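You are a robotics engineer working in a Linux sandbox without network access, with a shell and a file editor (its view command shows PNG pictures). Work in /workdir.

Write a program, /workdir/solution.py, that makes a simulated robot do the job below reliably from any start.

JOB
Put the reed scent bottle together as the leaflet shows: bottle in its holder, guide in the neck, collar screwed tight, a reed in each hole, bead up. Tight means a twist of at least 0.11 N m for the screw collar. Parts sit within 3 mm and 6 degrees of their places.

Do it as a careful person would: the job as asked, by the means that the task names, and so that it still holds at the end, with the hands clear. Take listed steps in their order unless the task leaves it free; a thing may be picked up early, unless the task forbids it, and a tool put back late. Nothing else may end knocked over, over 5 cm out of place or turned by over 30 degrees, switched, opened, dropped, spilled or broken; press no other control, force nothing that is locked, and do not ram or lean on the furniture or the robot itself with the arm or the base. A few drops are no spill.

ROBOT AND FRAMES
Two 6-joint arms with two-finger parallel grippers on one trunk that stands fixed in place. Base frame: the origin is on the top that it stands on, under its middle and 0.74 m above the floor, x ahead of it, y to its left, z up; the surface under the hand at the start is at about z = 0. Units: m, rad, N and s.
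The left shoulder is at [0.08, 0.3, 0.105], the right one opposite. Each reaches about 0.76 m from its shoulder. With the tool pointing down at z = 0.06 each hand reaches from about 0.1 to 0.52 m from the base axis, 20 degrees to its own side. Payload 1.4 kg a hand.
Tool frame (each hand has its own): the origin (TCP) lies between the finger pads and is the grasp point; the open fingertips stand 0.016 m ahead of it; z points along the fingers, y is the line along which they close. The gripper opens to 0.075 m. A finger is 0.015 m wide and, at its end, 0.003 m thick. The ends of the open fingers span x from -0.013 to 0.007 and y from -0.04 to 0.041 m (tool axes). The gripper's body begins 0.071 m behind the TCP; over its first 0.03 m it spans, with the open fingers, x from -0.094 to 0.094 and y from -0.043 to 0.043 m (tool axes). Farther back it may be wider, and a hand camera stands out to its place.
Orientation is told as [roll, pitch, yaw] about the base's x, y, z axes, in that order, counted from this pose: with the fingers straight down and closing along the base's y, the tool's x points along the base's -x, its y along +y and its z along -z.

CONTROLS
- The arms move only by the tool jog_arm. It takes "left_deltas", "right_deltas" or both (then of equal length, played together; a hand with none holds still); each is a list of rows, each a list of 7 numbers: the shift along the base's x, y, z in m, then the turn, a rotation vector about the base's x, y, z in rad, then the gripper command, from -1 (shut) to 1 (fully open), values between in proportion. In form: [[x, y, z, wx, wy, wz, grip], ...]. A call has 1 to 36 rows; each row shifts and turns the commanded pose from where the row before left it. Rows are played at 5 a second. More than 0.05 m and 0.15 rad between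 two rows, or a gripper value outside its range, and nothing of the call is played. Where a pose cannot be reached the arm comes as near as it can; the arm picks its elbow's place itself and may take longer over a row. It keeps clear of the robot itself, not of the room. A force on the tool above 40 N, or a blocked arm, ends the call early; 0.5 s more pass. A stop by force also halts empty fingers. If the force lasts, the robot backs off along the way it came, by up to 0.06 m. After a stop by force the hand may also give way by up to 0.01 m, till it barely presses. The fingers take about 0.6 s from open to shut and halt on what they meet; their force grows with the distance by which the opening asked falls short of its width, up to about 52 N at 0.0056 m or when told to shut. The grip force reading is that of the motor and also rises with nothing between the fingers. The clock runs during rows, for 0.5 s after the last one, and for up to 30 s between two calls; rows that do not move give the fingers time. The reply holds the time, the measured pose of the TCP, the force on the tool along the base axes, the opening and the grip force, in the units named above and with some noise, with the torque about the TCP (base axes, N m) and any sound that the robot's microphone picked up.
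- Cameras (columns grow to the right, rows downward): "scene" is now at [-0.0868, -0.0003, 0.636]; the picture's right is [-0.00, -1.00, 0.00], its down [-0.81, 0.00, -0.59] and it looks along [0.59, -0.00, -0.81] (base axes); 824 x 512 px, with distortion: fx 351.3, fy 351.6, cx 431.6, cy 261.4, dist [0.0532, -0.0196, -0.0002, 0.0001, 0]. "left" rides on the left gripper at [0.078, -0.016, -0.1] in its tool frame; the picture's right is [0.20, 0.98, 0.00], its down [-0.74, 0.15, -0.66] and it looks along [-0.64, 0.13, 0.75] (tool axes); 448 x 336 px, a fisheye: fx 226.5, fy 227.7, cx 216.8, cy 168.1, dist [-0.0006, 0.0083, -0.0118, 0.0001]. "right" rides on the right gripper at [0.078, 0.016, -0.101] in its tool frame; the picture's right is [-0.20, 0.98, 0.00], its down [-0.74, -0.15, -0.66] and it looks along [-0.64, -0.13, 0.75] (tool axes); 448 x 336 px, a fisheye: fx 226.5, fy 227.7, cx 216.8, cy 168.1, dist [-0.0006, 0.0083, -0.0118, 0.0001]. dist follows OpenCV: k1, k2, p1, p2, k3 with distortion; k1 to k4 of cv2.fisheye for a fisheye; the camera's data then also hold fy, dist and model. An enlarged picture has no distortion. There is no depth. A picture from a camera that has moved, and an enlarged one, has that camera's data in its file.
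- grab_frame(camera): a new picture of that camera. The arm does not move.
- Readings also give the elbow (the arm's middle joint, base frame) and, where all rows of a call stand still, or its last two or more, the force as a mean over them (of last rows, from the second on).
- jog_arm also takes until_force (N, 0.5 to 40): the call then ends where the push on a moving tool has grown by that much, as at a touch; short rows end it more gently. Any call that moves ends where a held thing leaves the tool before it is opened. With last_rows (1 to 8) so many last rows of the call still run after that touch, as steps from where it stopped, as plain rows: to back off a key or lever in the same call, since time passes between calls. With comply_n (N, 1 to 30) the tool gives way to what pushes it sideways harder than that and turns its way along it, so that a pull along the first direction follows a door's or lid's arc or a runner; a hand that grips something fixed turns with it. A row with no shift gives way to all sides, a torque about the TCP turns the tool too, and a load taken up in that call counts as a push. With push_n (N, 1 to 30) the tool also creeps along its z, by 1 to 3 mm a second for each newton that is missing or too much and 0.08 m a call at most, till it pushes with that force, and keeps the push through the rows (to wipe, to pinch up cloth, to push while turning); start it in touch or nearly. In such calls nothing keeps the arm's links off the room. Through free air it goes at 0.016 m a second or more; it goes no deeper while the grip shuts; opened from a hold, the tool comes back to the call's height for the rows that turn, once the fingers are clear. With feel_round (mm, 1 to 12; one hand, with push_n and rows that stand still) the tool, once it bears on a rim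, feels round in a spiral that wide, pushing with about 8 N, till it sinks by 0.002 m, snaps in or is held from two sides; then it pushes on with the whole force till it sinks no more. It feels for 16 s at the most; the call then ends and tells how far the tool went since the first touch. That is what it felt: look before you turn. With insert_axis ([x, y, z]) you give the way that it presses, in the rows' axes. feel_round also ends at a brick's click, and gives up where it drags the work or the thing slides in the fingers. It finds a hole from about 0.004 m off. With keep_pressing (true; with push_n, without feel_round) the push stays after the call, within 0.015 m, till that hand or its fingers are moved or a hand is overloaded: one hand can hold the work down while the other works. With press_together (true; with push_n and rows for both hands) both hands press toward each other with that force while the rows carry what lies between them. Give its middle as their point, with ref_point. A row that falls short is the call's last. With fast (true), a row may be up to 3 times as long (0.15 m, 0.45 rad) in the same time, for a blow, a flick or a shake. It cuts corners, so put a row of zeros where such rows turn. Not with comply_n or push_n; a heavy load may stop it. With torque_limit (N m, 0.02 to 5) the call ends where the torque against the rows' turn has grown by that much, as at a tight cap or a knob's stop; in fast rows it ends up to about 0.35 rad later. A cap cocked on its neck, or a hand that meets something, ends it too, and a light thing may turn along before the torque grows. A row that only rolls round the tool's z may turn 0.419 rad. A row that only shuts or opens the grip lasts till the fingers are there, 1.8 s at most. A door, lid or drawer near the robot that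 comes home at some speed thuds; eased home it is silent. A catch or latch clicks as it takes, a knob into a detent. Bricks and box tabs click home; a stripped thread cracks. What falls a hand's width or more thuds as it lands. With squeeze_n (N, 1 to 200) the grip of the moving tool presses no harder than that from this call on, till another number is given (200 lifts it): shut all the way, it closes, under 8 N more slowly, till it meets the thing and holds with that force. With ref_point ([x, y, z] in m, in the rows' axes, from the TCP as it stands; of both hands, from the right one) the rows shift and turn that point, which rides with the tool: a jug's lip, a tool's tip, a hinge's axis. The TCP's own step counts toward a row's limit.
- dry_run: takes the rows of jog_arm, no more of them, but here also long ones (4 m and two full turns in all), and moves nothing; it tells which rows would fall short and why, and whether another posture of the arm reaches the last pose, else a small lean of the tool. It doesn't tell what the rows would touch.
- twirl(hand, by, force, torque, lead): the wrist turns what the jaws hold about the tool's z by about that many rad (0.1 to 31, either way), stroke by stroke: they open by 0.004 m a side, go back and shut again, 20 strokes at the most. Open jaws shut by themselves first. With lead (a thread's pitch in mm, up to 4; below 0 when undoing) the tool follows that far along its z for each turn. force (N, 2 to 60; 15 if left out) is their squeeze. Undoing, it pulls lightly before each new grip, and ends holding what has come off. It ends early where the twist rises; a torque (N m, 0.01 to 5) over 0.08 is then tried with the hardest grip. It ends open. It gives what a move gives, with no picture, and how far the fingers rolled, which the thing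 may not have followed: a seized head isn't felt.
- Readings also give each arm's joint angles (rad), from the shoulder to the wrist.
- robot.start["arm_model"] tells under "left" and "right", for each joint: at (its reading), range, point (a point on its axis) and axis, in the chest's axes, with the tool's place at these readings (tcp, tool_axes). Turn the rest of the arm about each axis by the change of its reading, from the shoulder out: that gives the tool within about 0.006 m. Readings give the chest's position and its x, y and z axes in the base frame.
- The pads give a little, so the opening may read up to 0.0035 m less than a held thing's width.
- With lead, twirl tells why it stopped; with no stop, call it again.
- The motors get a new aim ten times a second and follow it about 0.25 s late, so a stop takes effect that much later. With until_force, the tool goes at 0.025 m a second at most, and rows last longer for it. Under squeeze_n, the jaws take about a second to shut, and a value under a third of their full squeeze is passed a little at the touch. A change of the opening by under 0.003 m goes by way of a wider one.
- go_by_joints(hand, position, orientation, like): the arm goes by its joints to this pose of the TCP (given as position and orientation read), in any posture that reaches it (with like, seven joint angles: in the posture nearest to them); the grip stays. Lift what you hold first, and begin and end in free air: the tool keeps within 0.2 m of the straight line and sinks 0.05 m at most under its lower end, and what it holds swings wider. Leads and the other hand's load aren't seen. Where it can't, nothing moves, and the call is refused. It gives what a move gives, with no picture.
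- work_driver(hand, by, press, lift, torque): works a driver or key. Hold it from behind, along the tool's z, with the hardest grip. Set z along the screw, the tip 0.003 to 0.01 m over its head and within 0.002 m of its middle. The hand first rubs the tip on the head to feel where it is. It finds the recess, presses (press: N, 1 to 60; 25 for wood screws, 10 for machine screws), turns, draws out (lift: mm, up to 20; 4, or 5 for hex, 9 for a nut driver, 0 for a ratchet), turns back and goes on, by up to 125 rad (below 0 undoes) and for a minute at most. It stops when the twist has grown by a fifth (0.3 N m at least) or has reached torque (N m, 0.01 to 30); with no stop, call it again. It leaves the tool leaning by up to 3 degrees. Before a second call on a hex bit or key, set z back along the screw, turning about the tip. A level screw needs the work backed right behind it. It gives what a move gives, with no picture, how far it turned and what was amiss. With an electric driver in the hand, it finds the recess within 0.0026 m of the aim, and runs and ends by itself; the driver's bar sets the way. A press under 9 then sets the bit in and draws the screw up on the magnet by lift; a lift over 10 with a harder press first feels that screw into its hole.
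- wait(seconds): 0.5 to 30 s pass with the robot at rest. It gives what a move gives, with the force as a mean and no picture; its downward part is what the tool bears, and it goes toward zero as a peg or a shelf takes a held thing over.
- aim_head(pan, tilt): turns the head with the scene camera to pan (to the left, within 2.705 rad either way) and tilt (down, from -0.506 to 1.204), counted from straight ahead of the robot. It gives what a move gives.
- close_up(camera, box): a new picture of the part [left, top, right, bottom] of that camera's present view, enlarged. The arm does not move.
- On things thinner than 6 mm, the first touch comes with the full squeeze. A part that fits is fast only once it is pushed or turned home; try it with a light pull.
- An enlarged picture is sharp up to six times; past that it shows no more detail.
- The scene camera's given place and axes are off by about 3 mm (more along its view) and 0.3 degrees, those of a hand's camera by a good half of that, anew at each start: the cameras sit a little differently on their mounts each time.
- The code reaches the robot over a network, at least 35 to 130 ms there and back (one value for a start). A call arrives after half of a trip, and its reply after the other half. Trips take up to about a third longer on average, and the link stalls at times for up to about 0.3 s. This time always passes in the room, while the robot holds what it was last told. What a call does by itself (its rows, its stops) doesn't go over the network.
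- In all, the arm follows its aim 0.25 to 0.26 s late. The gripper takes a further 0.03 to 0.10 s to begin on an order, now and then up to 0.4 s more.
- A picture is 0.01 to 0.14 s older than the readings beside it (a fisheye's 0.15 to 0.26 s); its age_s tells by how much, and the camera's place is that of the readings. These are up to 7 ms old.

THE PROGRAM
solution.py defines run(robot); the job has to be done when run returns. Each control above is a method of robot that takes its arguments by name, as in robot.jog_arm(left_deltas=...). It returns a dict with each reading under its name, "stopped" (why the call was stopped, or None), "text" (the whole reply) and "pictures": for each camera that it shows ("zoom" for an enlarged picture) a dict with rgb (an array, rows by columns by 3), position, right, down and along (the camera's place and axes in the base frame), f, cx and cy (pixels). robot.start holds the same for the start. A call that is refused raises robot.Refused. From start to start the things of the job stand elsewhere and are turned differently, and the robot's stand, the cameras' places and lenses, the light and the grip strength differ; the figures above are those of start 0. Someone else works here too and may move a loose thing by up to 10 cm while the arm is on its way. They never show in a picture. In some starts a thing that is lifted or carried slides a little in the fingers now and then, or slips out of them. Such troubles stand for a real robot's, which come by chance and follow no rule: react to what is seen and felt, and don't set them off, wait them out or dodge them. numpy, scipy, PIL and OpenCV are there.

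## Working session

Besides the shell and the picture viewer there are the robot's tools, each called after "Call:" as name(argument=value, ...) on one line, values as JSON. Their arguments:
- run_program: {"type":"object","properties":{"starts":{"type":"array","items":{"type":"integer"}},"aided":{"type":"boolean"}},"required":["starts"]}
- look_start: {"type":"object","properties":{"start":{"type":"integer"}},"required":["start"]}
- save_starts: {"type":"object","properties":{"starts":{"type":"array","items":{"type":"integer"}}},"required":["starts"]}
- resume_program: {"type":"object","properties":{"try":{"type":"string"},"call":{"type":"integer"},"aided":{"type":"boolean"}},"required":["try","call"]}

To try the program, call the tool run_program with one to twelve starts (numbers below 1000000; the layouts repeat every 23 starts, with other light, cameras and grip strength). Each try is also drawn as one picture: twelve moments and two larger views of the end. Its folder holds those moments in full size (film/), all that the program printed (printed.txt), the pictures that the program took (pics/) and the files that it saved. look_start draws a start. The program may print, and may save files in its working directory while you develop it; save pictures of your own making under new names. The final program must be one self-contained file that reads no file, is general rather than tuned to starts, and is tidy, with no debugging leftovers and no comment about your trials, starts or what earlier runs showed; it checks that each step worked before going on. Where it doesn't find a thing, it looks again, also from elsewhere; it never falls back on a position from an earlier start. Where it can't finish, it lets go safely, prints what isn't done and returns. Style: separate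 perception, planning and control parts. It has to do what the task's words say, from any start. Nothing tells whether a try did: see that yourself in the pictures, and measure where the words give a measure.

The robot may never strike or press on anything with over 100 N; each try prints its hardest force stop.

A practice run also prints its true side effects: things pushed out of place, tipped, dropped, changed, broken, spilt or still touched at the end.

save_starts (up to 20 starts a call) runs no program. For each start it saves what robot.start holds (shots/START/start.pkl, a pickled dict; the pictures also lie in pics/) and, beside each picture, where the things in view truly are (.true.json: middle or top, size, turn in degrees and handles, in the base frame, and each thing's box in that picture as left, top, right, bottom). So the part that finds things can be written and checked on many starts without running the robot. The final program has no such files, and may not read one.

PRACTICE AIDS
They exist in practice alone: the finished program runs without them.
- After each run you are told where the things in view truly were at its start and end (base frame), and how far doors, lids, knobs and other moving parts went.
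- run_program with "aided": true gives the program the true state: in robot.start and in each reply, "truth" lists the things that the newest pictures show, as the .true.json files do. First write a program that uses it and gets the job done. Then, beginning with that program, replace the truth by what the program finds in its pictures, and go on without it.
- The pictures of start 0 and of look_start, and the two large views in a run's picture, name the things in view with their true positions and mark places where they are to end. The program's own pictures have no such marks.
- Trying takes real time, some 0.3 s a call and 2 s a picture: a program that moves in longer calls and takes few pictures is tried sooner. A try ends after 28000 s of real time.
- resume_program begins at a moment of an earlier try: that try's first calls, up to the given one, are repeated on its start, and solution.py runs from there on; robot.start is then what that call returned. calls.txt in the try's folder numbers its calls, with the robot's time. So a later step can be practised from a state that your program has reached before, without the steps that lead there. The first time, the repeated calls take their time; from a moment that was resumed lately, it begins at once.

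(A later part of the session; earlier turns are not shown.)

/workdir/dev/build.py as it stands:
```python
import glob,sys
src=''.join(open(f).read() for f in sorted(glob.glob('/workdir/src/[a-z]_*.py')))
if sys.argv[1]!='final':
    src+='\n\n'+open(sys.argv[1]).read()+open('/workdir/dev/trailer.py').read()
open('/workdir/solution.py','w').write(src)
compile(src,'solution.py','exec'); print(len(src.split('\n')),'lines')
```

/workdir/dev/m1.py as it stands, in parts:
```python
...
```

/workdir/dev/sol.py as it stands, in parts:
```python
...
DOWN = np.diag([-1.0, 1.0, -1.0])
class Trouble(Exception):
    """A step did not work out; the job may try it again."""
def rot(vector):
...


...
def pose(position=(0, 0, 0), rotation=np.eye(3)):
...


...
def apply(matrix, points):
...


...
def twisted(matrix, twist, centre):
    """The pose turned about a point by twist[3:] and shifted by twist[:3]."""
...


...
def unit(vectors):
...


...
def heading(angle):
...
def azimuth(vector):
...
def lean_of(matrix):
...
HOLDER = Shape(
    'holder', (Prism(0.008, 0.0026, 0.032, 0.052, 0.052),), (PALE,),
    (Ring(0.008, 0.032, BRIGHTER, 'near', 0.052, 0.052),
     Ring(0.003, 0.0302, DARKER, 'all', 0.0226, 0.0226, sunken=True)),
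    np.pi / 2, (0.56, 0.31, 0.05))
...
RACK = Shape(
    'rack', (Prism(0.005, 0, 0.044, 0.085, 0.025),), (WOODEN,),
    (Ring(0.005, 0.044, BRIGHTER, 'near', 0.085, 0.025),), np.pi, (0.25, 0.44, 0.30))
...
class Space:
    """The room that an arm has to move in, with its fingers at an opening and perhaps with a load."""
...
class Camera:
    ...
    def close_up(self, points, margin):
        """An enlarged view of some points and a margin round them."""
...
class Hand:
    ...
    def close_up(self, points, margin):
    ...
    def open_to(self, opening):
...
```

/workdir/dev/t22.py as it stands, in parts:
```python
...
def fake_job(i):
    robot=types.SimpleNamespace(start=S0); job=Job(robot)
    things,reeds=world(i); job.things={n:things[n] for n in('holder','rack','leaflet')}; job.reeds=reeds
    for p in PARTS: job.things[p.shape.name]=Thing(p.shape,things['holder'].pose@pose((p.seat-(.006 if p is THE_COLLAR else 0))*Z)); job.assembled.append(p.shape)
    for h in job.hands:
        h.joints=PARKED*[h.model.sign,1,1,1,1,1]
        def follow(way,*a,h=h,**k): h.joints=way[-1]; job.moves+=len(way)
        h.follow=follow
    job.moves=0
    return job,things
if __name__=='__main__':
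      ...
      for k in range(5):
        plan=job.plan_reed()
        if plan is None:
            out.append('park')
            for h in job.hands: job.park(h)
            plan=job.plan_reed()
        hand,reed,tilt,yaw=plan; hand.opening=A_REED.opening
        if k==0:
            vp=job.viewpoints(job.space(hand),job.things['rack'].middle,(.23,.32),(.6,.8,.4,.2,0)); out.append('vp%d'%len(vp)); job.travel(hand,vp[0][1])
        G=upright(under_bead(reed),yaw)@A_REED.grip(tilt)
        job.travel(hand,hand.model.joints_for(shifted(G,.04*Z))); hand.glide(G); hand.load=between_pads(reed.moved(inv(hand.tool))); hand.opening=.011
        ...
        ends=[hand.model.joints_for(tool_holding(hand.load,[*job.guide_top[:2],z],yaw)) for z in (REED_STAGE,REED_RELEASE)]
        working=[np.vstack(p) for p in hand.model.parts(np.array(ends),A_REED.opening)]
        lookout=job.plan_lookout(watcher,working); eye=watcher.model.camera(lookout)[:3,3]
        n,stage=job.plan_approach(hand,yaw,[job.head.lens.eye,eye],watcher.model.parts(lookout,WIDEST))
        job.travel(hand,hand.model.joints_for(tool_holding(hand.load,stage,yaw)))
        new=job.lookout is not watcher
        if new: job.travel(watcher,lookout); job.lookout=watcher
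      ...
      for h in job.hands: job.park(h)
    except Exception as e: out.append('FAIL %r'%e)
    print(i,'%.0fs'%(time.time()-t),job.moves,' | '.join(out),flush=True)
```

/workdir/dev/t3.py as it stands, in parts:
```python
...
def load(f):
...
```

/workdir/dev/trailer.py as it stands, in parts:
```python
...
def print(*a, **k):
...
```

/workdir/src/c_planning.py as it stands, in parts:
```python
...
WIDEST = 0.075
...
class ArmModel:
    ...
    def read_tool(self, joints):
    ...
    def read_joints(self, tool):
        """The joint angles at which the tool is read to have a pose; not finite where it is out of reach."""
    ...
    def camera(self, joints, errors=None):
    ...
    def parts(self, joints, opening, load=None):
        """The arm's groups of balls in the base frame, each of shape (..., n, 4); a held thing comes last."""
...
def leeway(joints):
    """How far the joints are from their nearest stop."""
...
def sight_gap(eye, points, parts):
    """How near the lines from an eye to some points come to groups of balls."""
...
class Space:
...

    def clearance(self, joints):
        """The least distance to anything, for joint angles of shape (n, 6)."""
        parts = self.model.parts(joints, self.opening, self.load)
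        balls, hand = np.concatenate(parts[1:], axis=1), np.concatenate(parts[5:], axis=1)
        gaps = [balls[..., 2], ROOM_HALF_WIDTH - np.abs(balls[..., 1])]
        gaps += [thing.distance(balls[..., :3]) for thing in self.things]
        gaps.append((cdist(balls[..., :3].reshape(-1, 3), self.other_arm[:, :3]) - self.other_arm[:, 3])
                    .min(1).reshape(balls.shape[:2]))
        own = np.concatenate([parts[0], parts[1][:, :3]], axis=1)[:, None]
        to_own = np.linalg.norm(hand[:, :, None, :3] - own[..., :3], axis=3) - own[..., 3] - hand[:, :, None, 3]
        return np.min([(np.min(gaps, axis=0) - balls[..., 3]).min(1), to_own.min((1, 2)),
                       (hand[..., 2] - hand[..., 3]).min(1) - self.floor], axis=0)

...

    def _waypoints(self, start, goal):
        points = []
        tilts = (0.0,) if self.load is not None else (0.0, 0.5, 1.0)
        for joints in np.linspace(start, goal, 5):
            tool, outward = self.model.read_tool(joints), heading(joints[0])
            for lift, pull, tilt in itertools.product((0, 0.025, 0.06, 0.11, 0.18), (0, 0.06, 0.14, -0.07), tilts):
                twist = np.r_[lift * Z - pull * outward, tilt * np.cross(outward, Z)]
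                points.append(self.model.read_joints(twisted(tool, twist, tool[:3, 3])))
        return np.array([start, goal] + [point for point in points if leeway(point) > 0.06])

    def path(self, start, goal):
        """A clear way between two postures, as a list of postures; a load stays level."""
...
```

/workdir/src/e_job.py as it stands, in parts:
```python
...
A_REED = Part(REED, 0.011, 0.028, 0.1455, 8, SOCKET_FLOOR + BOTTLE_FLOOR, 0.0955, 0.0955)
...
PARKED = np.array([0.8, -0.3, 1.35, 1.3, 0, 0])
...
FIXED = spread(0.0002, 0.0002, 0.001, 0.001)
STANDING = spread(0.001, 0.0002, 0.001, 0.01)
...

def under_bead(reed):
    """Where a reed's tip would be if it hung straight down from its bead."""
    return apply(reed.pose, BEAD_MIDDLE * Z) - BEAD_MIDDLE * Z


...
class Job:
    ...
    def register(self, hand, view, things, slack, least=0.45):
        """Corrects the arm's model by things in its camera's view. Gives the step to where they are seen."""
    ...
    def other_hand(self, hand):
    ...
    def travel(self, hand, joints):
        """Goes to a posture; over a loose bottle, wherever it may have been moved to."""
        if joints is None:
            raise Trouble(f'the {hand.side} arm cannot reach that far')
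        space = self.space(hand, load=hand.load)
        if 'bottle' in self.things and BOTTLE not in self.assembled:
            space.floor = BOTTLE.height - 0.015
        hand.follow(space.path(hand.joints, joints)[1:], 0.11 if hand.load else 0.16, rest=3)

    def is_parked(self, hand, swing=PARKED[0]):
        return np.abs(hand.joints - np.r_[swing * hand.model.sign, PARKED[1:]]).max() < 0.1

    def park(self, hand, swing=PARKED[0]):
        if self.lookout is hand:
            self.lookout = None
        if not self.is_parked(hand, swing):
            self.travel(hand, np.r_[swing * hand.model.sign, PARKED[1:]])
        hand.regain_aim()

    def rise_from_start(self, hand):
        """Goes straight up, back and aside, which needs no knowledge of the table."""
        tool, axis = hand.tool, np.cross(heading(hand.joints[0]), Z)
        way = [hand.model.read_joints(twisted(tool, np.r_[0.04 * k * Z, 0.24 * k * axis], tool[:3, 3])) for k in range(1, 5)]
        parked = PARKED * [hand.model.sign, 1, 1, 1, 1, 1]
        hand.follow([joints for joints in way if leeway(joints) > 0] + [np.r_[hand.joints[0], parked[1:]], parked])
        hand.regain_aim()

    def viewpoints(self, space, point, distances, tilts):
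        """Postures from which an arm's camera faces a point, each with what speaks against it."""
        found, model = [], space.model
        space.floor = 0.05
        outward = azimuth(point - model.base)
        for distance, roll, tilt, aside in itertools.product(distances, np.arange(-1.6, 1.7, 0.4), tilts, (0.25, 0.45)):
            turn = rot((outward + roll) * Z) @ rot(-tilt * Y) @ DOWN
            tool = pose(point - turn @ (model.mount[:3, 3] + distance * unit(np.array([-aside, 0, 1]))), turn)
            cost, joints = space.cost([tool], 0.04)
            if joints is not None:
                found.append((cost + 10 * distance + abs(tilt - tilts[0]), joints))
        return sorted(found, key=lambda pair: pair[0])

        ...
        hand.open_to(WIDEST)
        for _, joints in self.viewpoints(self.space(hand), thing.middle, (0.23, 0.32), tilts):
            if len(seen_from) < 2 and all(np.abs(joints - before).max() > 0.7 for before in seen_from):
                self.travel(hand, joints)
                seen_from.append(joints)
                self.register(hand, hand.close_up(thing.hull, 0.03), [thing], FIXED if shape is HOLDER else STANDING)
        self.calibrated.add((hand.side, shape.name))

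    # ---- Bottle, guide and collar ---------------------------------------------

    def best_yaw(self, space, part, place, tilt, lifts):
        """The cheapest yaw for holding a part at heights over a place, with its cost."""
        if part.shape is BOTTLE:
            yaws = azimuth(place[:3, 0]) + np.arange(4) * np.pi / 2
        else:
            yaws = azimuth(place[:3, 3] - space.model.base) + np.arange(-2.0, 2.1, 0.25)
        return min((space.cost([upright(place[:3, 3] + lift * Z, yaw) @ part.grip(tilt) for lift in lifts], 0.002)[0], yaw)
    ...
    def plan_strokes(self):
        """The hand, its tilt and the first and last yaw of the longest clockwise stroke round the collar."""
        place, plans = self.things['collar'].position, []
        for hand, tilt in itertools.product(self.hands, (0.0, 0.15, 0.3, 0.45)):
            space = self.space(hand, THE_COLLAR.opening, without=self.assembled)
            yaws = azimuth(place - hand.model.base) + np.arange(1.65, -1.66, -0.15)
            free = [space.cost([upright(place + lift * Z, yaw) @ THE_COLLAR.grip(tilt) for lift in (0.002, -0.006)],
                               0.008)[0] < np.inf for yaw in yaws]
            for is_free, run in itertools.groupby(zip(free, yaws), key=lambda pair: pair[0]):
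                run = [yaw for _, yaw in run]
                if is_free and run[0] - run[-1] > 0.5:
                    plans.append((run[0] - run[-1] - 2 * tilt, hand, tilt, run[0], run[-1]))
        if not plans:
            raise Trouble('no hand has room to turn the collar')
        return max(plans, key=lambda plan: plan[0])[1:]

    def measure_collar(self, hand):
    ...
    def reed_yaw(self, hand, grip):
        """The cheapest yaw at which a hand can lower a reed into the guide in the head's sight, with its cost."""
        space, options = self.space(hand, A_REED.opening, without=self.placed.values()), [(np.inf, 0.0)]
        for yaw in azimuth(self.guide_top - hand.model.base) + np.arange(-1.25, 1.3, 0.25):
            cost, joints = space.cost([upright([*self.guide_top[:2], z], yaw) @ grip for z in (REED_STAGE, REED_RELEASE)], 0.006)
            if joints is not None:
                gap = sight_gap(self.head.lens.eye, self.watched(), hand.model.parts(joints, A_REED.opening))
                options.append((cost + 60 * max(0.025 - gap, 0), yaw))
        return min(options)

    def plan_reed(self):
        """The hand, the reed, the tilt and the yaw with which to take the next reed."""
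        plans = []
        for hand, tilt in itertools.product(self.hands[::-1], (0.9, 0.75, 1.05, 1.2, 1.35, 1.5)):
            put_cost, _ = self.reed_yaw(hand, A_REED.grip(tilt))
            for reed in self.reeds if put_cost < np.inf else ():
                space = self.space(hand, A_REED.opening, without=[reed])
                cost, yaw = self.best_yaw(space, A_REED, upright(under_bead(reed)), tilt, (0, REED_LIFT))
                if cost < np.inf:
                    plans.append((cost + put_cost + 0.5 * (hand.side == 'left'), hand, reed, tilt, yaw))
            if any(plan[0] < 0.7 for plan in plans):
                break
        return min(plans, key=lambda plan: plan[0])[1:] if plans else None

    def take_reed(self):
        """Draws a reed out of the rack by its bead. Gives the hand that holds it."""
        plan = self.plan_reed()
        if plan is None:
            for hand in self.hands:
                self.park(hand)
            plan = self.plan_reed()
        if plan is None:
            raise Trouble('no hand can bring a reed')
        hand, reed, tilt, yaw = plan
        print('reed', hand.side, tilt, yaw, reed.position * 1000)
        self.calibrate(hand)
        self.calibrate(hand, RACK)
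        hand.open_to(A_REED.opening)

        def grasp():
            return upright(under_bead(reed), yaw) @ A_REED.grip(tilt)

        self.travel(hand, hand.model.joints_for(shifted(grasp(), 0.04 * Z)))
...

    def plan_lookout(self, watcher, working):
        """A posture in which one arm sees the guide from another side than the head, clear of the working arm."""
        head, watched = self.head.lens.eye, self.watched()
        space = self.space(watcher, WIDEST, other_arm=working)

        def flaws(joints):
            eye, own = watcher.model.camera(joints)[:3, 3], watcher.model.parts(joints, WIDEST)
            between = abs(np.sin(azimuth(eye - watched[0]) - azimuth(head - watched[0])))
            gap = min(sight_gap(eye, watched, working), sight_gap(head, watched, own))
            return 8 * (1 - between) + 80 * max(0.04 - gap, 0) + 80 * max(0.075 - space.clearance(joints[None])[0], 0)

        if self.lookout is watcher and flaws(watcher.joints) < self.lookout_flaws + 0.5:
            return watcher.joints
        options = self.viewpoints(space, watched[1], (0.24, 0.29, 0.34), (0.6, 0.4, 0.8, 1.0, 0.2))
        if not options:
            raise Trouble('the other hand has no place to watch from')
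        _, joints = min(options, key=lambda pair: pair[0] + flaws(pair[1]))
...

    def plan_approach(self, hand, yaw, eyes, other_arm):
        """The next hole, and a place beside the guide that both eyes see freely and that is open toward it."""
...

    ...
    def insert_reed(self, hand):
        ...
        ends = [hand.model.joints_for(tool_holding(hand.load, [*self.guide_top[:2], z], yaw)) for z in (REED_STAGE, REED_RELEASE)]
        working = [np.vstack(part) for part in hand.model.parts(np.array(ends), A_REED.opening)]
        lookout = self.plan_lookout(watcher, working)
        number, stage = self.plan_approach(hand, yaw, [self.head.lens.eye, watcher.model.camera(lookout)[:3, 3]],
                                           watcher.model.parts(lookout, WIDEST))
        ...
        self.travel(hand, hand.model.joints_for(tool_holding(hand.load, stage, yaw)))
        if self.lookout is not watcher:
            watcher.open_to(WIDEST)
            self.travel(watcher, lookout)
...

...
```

```bash
cd /workdir; python3 - <<'EOF'
p='src/e_job.py'; s=open(p).read()
def rep(a,b,n=1):
    global s
    assert s.count(a)>=1,a
    s=s.replace(a,b)
rep('''        hand.follow(space.path(hand.joints, joints)[1:], 0.11 if hand.load else 0.16, rest=3)
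''','''        try:
            way = space.path(hand.joints, joints)
        except Trouble:
            if self.lookout is not self.other_hand(hand):
                raise
            self.park(self.lookout)
            return self.travel(hand, joints)
        hand.follow(way[1:], 0.11 if hand.load else 0.16, rest=3)
''')
a=s.index("    def viewpoints("); b=s.index("    # ---- Bottle, guide")
s=s[:a]+'''    def viewpoints(self, space, points, distances, tilts):
        """Postures from which an arm's camera faces one of some points, the best first, each with its cost."""
        found, model = [], space.model
        space.floor = 0.05
        for point, distance, roll, tilt, aside in itertools.product(
                points, distances, np.arange(-1.6, 1.7, 0.4), tilts, (0.25, 0.45)):
            turn = rot((azimuth(point - model.base) + roll) * Z) @ rot(-tilt * Y) @ DOWN
            tool = pose(point - turn @ (model.mount[:3, 3] + distance * unit(np.array([-aside, 0, 1]))), turn)
            cost, joints = space.cost([tool], 0.035)
            if joints is not None:
                found.append((cost + 10 * distance + abs(tilt - tilts[0]), joints))
        return sorted(found, key=lambda pair: pair[0])

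    def calibrate(self, hand, shape=HOLDER):
        """Learns an arm's errors from two looks at the holder or the rack, unless that is done."""
        if (hand.side, shape.name) in self.calibrated:
            return
        thing, seen_from = self.things[shape.name], []
        if shape is HOLDER:
            points, tilts, slack = [thing.middle], (0, 0.2, 0.4, 0.6, 0.8), FIXED
        else:
            points, tilts, slack = apply(thing.pose, [[-0.05, 0, 0.04], [0.05, 0, 0.04]]), (0.6, 0.9, 0.3, 0), STANDING
        hand.open_to(WIDEST)
        for _, joints in self.viewpoints(self.space(hand), points, (0.23, 0.32), tilts):
            if len(seen_from) < 2 and all(np.abs(joints - before).max() > 0.7 for before in seen_from):
                self.travel(hand, joints)
                seen_from.append(joints)
                self.register(hand, hand.close_up(thing.hull, 0.03), [thing], slack)
        self.calibrated.add((hand.side, shape.name))

'''+s[b:]
rep("cost + put_cost + 0.5 * (hand.side == 'left')","cost + put_cost + 0.5 * abs(tilt - 0.9) + 2 * (hand.side == 'left')")
rep("if any(plan[0] < 0.7 for plan in plans):","if any(plan[0] < 0.7 + 2 * (hand.side == 'left') for plan in plans):")
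a=s.index("    def plan_lookout("); b=s.index("    def plan_approach")
s=s[:a]+'''    def plan_lookout(self, watcher, high, low):
        """A posture in which one arm sees the guide from another side than the head.

        The working arm is given by its parts with the reed over the guide and with the reed in it.
        """
        head, watched = self.head.lens.eye, self.watched()
        space = self.space(watcher, WIDEST, other_arm=[np.vstack(both) for both in zip(high, low)])

        def flaws(joints):
            eye, own = watcher.model.camera(joints)[:3, 3], watcher.model.parts(joints, WIDEST)
            between = abs(np.sin(azimuth(eye - watched[0]) - azimuth(head - watched[0])))
            gap = min(sight_gap(eye, watched, high), sight_gap(head, watched, own))
            return (8 * (1 - between) + 4 * max(0.55 - unit(eye - watched[0])[2], 0) + 80 * max(0.04 - gap, 0)
                    + 80 * max(0.075 - space.clearance(joints[None])[0], 0))

        if self.lookout is watcher and flaws(watcher.joints) < self.lookout_flaws + 1:
            return watcher.joints
        options = self.viewpoints(space, watched[1:2], (0.24, 0.29, 0.34), (0.6, 0.4, 0.8, 1.0, 0.2))
        if not options:
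            raise Trouble('the other hand has no place to watch from')
        _, joints = min(options, key=lambda pair: pair[0] + flaws(pair[1]))
        self.lookout_flaws = flaws(joints)
        return joints

'''+s[b:]
rep('''        working = [np.vstack(part) for part in hand.model.parts(np.array(ends), A_REED.opening)]
        lookout = self.plan_lookout(watcher, working)
''','''        lookout = self.plan_lookout(watcher, *(hand.model.parts(joints, A_REED.opening) for joints in ends))
''')
rep("        if self.lookout is not watcher:\n            watcher.open_to","        if lookout is not watcher.joints:\n            watcher.open_to")
rep('''        plan = self.plan_reed()
        if plan is None:
            for hand in self.hands:
                self.park(hand)
            plan = self.plan_reed()
        if plan is None:
            raise Trouble('no hand can bring a reed')
        hand, reed, tilt, yaw = plan
''','''        hand, reed, tilt, yaw = self.plan_reed()
        if self.lookout is hand or self.lookout is None:
            self.lookout = None
            self.park(self.other_hand(hand))
''')
rep('''                space = self.space(hand, A_REED.opening, without=[reed])
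''','''                space = self.space(hand, A_REED.opening, without=[reed], other_arm=self.parked_parts(self.other_hand(hand)))
''')
rep("        return min(plans, key=lambda plan: plan[0])[1:] if plans else None\n","""        if not plans:
            raise Trouble('no hand can bring a reed')
        return min(plans, key=lambda plan: plan[0])[1:]
""")
rep('''        space, options = self.space(hand, A_REED.opening, without=self.placed.values()), [(np.inf, 0.0)]
''','''        space = self.space(hand, A_REED.opening, None, self.placed.values(), self.parked_parts(self.other_hand(hand)))
        options = [(np.inf, 0.0)]
''')
rep('''    def is_parked(self, hand, swing=PARKED[0]):
        return np.abs(hand.joints - np.r_[swing * hand.model.sign, PARKED[1:]]).max() < 0.1
''','''    def parked_parts(self, hand):
        return hand.model.parts(parked(hand), WIDEST)

    def is_parked(self, hand, swing=PARKED[0]):
        return np.abs(hand.joints - parked(hand, swing)).max() < 0.1
''')
rep("self.travel(hand, np.r_[swing * hand.model.sign, PARKED[1:]])","self.travel(hand, parked(hand, swing))")
rep('''        parked = PARKED * [hand.model.sign, 1, 1, 1, 1, 1]
        hand.follow([joints for joints in way if leeway(joints) > 0] + [np.r_[hand.joints[0], parked[1:]], parked])''','''        hand.follow([joints for joints in way if leeway(joints) > 0] + [np.r_[hand.joints[0], PARKED[1:]], parked(hand)])''')
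rep('''def under_bead''','''def parked(hand, swing=PARKED[0]):
    return np.r_[swing * hand.model.sign, PARKED[1:]]


def under_bead''')
# the watcher also gives way where it is near the goal
rep('''        try:
            way = space.path(hand.joints, joints)
        except Trouble:
            if self.lookout is not self.other_hand(hand):
                raise
''','''        in_the_way = self.lookout is self.other_hand(hand)
        try:
            if in_the_way and space.gap_to_other_arm(joints) < 0.04:
                raise Trouble('the other arm is in the way')
            way = space.path(hand.joints, joints)
        except Trouble:
            if not in_the_way:
                raise
''')
open(p,'w').write(s)
p='src/c_planning.py'; s=open(p).read()
rep('''    def clearance(self, joints):''','''    def gap_to_other_arm(self, joints):
        balls = np.vstack(self.model.parts(joints, self.opening, self.load)[1:])
        return (cdist(balls[:, :3], self.other_arm[:, :3]) - balls[:, 3:] - self.other_arm[:, 3]).min()

    def clearance(self, joints):''')
open(p,'w').write(s)

p='dev/t22.py'; s=open(p).read()
rep('''        plan=job.plan_reed()
        if plan is None:
            out.append('park')
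            for h in job.hands: job.park(h)
            plan=job.plan_reed()
        hand,reed,tilt,yaw=plan; hand.opening=A_REED.opening
        if k==0:
            vp=job.viewpoints(job.space(hand),job.things['rack'].middle,(.23,.32),(.6,.8,.4,.2,0)); out.append('vp%d'%len(vp)); job.travel(hand,vp[0][1])
''','''        hand,reed,tilt,yaw=job.plan_reed()
        if job.lookout is hand or job.lookout is None: job.lookout=None; job.park(job.other_hand(hand))
        n0=job.looks; job.calibrate(hand); job.calibrate(hand,RACK); out+=['vp%d'%(job.looks-n0)]*(job.looks>n0); hand.opening=A_REED.opening
''')
rep("    job.moves=0\n","""        h.regain_aim=lambda:None; h.open_to=lambda o,h=h:setattr(h,'opening',o); h.close_up=lambda *a:None
    job.moves=job.looks=0
    job.register=lambda *a:setattr(job,'looks',job.looks+1)
""")
rep('''        working=[np.vstack(p) for p in hand.model.parts(np.array(ends),A_REED.opening)]
        lookout=job.plan_lookout(watcher,working)''','''        lookout=job.plan_lookout(watcher,*(hand.model.parts(q,A_REED.opening) for q in ends))''')
rep("new=job.lookout is not watcher","new=lookout is not watcher.joints")
rep("out.append('FAIL %r'%e)","out.append('FAIL %r %s'%(e,[f.lineno for f in __import__('traceback').extract_tb(e.__traceback__)][:2]))")
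open(p,'w').write(s)
EOF
cd dev; cat > par.sh <<'EOF'
#!/bin/bash
# par.sh script args... : splits the args over two processes
s=$1; shift; a=(); b=(); k=0
for x in "$@"; do if (( k++ % 2 )); then b+=($x); else a+=($x); fi; done
export OMP_NUM_THREADS=1 OPENBLAS_NUM_THREADS=1
python3 $s "${a[@]}" > /tmp/a.txt 2>&1 & sleep 2; python3 $s "${b[@]}" > /tmp/b.txt 2>&1; wait; sort -s -n -k1,1 /tmp/a.txt /tmp/b.txt
EOF
chmod +x par.sh; ./par.sh t22.py $(seq 0 22)
```

```text
0 16s 157 vp4 | r0.90 c0.0 h1 L(f0.5 d0.26 el28 az-92) | r0.90 c0.0 h0 | r0.90 c0.0 h2 | r0.90 c0.0 h4 | r0.90 c0.0 h3
1 12s 155 vp3 | r0.75 c0.0 h4 L(f1.0 d0.25 el18 az-84) | r0.90 c0.0 h0 | r0.75 c0.0 h3 | r0.75 c0.0 h1 | r0.90 c0.0 h2
2 14s 160 vp2 | r0.90 c0.0 h0 L(f0.3 d0.26 el29 az-87) | r0.90 c0.0 h1 L(f0.3 d0.26 el29 az-87) | r0.90 c0.0 h4 L(f0.3 d0.26 el29 az-87) | r0.90 c0.0 h2 L(f0.3 d0.26 el29 az-87) | r0.90 c0.0 h3 L(f0.3 d0.26 el29 az-87)
3 20s 160 vp3 | r0.75 c0.0 h0 L(f0.7 d0.26 el28 az-91) | r0.75 c0.0 h1 | r0.75 c0.0 h4 | r0.75 c0.0 h2 L(f0.7 d0.26 el28 az-91) | vp3 | l0.90 c0.0 h3 L(f1.3 d0.26 el28 az86)
4 26s 151 vp3 | r0.90 c0.0 h0 L(f1.0 d0.25 el18 az-82) | r0.90 c0.0 h1 | r0.90 c0.0 h4 | r0.90 c0.0 h2 | r0.90 c0.0 h3
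5 19s 160 vp4 | r0.90 c0.0 h0 L(f0.6 d0.26 el28 az-84) | r0.90 c0.0 h1 | r0.90 c0.0 h4 | r0.90 c0.0 h2 | r0.90 c0.0 h3
6 15s 158 vp4 | r0.90 c0.0 h0 L(f0.6 d0.26 el28 az-88) | r0.90 c0.0 h1 | r0.90 c0.0 h4 | r0.90 c0.0 h2 | r0.90 c0.0 h3
7 12s 157 vp4 | r0.90 c0.0 h0 L(f1.0 d0.25 el18 az-82) | r0.90 c0.0 h1 | r0.90 c0.0 h4 | r0.90 c0.0 h2 | r0.90 c0.0 h3
8 15s 155 vp4 | r0.90 c0.0 h0 L(f0.7 d0.26 el28 az-85) | r0.90 c0.0 h1 | r0.90 c0.0 h4 | r0.90 c0.0 h2 | r0.90 c0.0 h3
9 9s 153 vp4 | r0.90 c0.0 h1 L(f0.2 d0.31 el37 az-77) | r0.90 c0.0 h0 | r0.90 c0.0 h2 | r0.90 c0.0 h4 | r0.90 c0.0 h3
10 12s 156 vp3 | r0.75 c0.0 h0 L(f1.0 d0.25 el18 az-81) | r0.75 c0.0 h1 | r0.75 c0.0 h4 | r0.90 c0.0 h2 | r0.90 c0.0 h3
11 13s 148 vp4 | r0.90 c0.0 h2 L(f1.7 d0.31 el28 az-56) | r0.90 c0.0 h1 | r0.90 c0.0 h3 | r0.90 c0.0 h0 | r0.90 c0.0 h4
12 19s 160 vp4 | r0.90 c0.0 h4 L(f0.6 d0.26 el28 az-84) | r0.90 c0.0 h0 | r0.90 c0.0 h3 | r0.90 c0.0 h1 | r0.90 c0.0 h2
13 22s 159 vp4 | r0.90 c0.0 h0 L(f0.5 d0.26 el29 az-95) | r0.90 c0.0 h1 | r0.90 c0.0 h4 L(f0.5 d0.26 el29 az-95) | r0.90 c0.0 h2 | r0.90 c0.0 h3 L(f0.5 d0.26 el29 az-95)
14 17s 157 vp4 | r0.90 c0.0 h0 L(f0.4 d0.26 el28 az-88) | r0.90 c0.0 h1 | r0.90 c0.0 h4 | r0.90 c0.0 h2 | r0.90 c0.0 h3
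15 25s 109 vp4 | r0.90 c0.0 h0 L(f1.0 d0.25 el18 az-82) | r0.90 c0.0 h1 | r0.90 c0.0 h4 | FAIL Trouble('there is no clear way for the arm') [32, 1515]
16 14s 155 vp4 | r0.90 c0.0 h1 L(f0.5 d0.31 el37 az-70) | r0.90 c0.0 h0 | r0.90 c0.0 h2 | r0.90 c0.0 h4 | r0.90 c0.0 h3
17 19s 155 vp4 | r0.90 c0.0 h0 L(f0.6 d0.26 el28 az-88) | r0.90 c0.0 h1 | r0.90 c0.0 h4 | r0.90 c0.0 h2 | r0.90 c0.0 h3
18 29s 2 FAIL Trouble('there is no clear way for the arm') [23, 1563]
19 16s 152 vp4 | l0.90 c0.0 h2 L(f2.9 d0.26 el27 az63) | l0.90 c0.0 h1 L(f2.9 d0.26 el27 az63) | l1.05 c0.0 h3 L(f1.9 d0.26 el28 az85) | l1.20 c0.0 h0 L(f0.5 d0.26 el28 az85) | l1.35 c0.0 h4 L(f0.5 d0.26 el28 az85)
20 34s 158 vp4 | r0.90 c0.0 h0 L(f0.4 d0.26 el28 az-88) | r0.90 c0.0 h1 | r0.90 c0.0 h4 | r1.05 c0.0 h2 | r0.90 c0.0 h3
21 43s 165 vp4 | r0.90 c0.0 h0 L(f0.4 d0.26 el29 az-91) | r0.90 c0.0 h1 | r0.90 c0.0 h4 | r0.90 c0.0 h2 L(f0.4 d0.26 el29 az-91) | r0.90 c0.0 h3
22 11s 18 vp4 | FAIL Trouble('there is no clear way for the arm') [32, 1510]
```

```bash
cd /workdir/dev; cat > t23.py <<'EOF'
import t22, sol, sys, numpy as np
from sol import *
_p=Space.path
def p(self,a,b):
    try: return _p(self,a,b)
    except Trouble:
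        print(sys.argv[1],'fail',a.round(2),b.round(2),'tools',self.model.tool(a)[:3,3].round(3),self.model.tool(b)[:3,3].round(3),'clear',self.clearance(np.array([a,b])).round(3),'load',self.load is not None)
        for q in (a,b):
            parts=self.model.parts(q,self.opening,self.load)
            for t in self.things:
                d=[(t.distance(x[:,:3])-x[:,3]).min() for x in parts[1:]]
                if min(d)<.04: print('   ',t.shape.name,np.argmin(d)+1,'%.3f'%min(d))
            print('  other %.3f'%self.gap_to_other_arm(q))
        print('line',self.clearance(np.linspace(a,b,12)).round(3))
        raise
Space.path=p
src=open('t22.py').read().split("if __name__=='__main__':")[1]
exec('if 1:'+src,{**vars(t22)})
EOF
for i in 15 18 22; do python3 t23.py $i; done 2>&1 | cut -c1-250
```

```text
15 fail [-0.46 -0.06  1.62  1.32  0.87  1.23] [ 0.61 -0.34  1.65  0.94 -0.17 -0.14] tools [ 0.36 -0.34  0.22] [ 0.33 -0.14  0.29] clear [0.02 0.03] load True
    rack 12 0.019
    reed 12 0.027
  other 0.227
    bottle 12 0.039
    guide 12 0.032
    collar 12 0.030
    reed 12 0.038
  other 0.056
line [ 0.02  0.02  0.02  0.02  0.03  0.04  0.04  0.03  0.01 -0.    0.01  0.03]
15 fail [-0.46 -0.06  1.62  1.32  0.87  1.23] [ 0.61 -0.34  1.65  0.94 -0.17 -0.14] tools [ 0.36 -0.34  0.22] [ 0.33 -0.14  0.29] clear [0.02 0.03] load True
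    rack 12 0.019
    reed 12 0.027
  other 0.458
    bottle 12 0.039
    guide 12 0.032
    collar 12 0.030
    reed 12 0.038
  other 0.395
line [ 0.02  0.02  0.02  0.02  0.03  0.04  0.04  0.03  0.01 -0.    0.01  0.03]
15 30s 109 vp4 | r0.90 c0.0 h0 L(f1.0 d0.25 el18 az-82) | r0.90 c0.0 h1 | r0.90 c0.0 h4 | FAIL Trouble('there is no clear way for the arm') [17, 1515]
18 fail [ 1.26  0.43  1.07  1.33 -0.53 -1.01] [ 1.28 -0.46  2.22  1.22 -0.58 -1.28] tools [0.24 0.08 0.19] [ 0.17 -0.14  0.12] clear [0.06 0.05] load False
  other 0.132
  other 0.286
line [0.06 0.04 0.03 0.02 0.01 0.01 0.   0.01 0.01 0.02 0.03 0.05]
18 28s 2 FAIL Trouble('there is no clear way for the arm') [8, 1563]
22 fail [ 0.26 -0.01  1.57  1.29  0.86  1.19] [ 1.08  0.37  0.93  0.94 -0.09 -0.07] tools [ 0.33 -0.12  0.22] [0.3  0.13 0.29] clear [0.02 0.03] load True
    rack 12 0.019
    reed 12 0.027
  other 0.423
    bottle 12 0.039
    guide 12 0.032
    collar 12 0.030
  other 0.210
line [0.02 0.02 0.01 0.01 0.01 0.02 0.02 0.02 0.01 0.03 0.01 0.03]
22 10s 18 vp4 | FAIL Trouble('there is no clear way for the arm') [17, 1510]
```

```bash
cd /workdir; python3 - <<'EOF'
p='src/c_planning.py'; s=open(p).read()
def rep(a,b,n=1):
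    global s
    assert s.count(a)>=1,a
    s=s.replace(a,b)
a=s.index("    def _waypoints(")
s=s[:a]+'''    def _waypoints(self, start, goal, scattered):
        """Postures over the direct way, and some more scattered round those."""
        points = []
        tilts = (0.0,) if self.load is not None else (0.0, 0.5, 1.0)
        for joints in np.linspace(start, goal, 5):
            tool, outward = self.model.read_tool(joints), heading(joints[0])
            for lift, pull, tilt in itertools.product((0, 0.025, 0.06, 0.11, 0.18), (0, 0.06, 0.14, -0.07), tilts):
                twist = np.r_[lift * Z - pull * outward, tilt * np.cross(outward, Z)]
                points.append(self.model.read_joints(twisted(tool, twist, tool[:3, 3])))
        random = np.random.default_rng(scattered)
        for share in random.uniform(-0.2, 1.2, scattered).clip(0, 1):
            tool = self.model.read_tool(start + share * (goal - start))
            twist = random.normal([0, 0, 0.05, 0, 0, 0], [0.06, 0.06, 0.04] + [0.3 * (self.load is None)] * 2 + [0.4])
            points.append(self.model.read_joints(twisted(tool, twist, tool[:3, 3])))
        return np.array([start, goal] + [point for point in points if leeway(point) > 0.06])

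    def _search(self, start, goal, margin, scattered):
        ends = self.model.tool(np.array([start, goal]))
        at_ends = self.clearance(np.array([start, goal])) - 0.002
        leans = [lean_of(end @ self.load.pose) for end in ends] if self.load is not None else None

        def is_clear(joints):
            tools = self.model.tool(joints)
            away = np.linalg.norm(tools[:, None, :3, 3] - ends[:, :3, 3], axis=2)
            clear = self.clearance(joints) > np.minimum(margin, (at_ends + 0.1 * away).min(1))
            if leans is not None:
                clear &= (tools @ self.load.pose)[:, 2, 2] > np.cos(max(leans) + 0.2)
            return clear

        def is_open(first, second):
            way = np.linspace(first, second, 3 + int(np.abs(second - first).max() / 0.035))
            return is_clear(way[1::6]).all() and is_clear(way).all()

        if is_open(start, goal):
            return [start, goal]
        points = self._waypoints(start, goal, scattered)
        points = points[np.r_[True, True, is_clear(points[2:])]] if len(points) > 2 else points
        lengths = cdist(*[points * [1, 1, 0.8, 0.5, 0.5, 0.3]] * 2) + 0.15
        queue, came_from, checks = [(0.0, 0.0, 0, 0)], {}, 0
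        while queue and checks < 900:
            _, so_far, node, before = heapq.heappop(queue)
            checks += node not in came_from
            if node in came_from or (node and not is_open(points[before], points[node])):
                continue
            came_from[node] = before
            if node == 1:
                way = [1]
                while way[-1]:
                    way.append(came_from[way[-1]])
                return list(points[way[::-1]])
            for after in set(range(len(points))) - set(came_from):
                length = so_far + lengths[node, after]
                heapq.heappush(queue, (length + 2 * lengths[after, 1] * (after != 1), length, after, node))
        return None

    def path(self, start, goal):
        """A clear way between two postures, as a list of postures; a load stays level."""
        for margin, scattered in ((self.MARGIN, 0), (0.022, 100), (0.014, 200)):
            way = self._search(start, goal, margin, scattered)
            if way is not None:
                return way
        raise Trouble('there is no clear way for the arm')


'''
open(p,'w').write(s)
EOF
cd dev; ./par.sh t22.py 15 18 22 3 19 2 13 21
```

```text
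2 11s 160 vp2 | r0.90 c0.0 h0 L(f0.3 d0.26 el29 az-87) | r0.90 c0.0 h1 L(f0.3 d0.26 el29 az-87) | r0.90 c0.0 h4 L(f0.3 d0.26 el29 az-87) | r0.90 c0.0 h2 L(f0.3 d0.26 el29 az-87) | r0.90 c0.0 h3 L(f0.3 d0.26 el29 az-87)
3 14s 157 vp3 | r0.75 c0.0 h0 L(f0.7 d0.26 el28 az-91) | r0.75 c0.0 h1 | r0.75 c0.0 h4 | r0.75 c0.0 h2 | vp3 | l0.90 c0.0 h3 L(f1.3 d0.26 el28 az86)
13 19s 159 vp4 | r0.90 c0.0 h0 L(f0.5 d0.26 el29 az-95) | r0.90 c0.0 h1 | r0.90 c0.0 h4 L(f0.5 d0.26 el29 az-95) | r0.90 c0.0 h2 | r0.90 c0.0 h3 L(f0.5 d0.26 el29 az-95)
15 18s 157 vp4 | r0.90 c0.0 h0 L(f1.0 d0.25 el18 az-82) | r0.90 c0.0 h1 | r0.90 c0.0 h4 | r0.90 c0.0 h2 | r0.90 c0.0 h3
18 13s 155 vp4 | r0.90 c0.0 h1 L(f0.5 d0.31 el37 az-70) | r0.90 c0.0 h0 | r0.90 c0.0 h2 | r0.90 c0.0 h4 | r0.90 c0.0 h3
19 14s 152 vp4 | l0.90 c0.0 h2 L(f2.9 d0.26 el27 az63) | l0.90 c0.0 h1 L(f2.9 d0.26 el27 az63) | l1.05 c0.0 h3 L(f1.9 d0.26 el28 az85) | l1.20 c0.0 h0 L(f0.5 d0.26 el28 az85) | l1.35 c0.0 h4 L(f0.5 d0.26 el28 az85)
21 25s 162 vp4 | r0.90 c0.0 h0 L(f0.4 d0.26 el29 az-91) | r0.90 c0.0 h1 | r0.90 c0.0 h4 | r0.90 c0.0 h2 | r0.90 c0.0 h3
22 9s 159 vp4 | r0.90 c0.0 h1 L(f0.5 d0.31 el37 az-70) | r0.90 c0.0 h0 | r0.90 c0.0 h2 | r0.90 c0.0 h4 | r0.90 c0.0 h3
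```

```bash
cd /workdir; python3 dev/build.py dev/m1.py
```

```text
2163 lines
```

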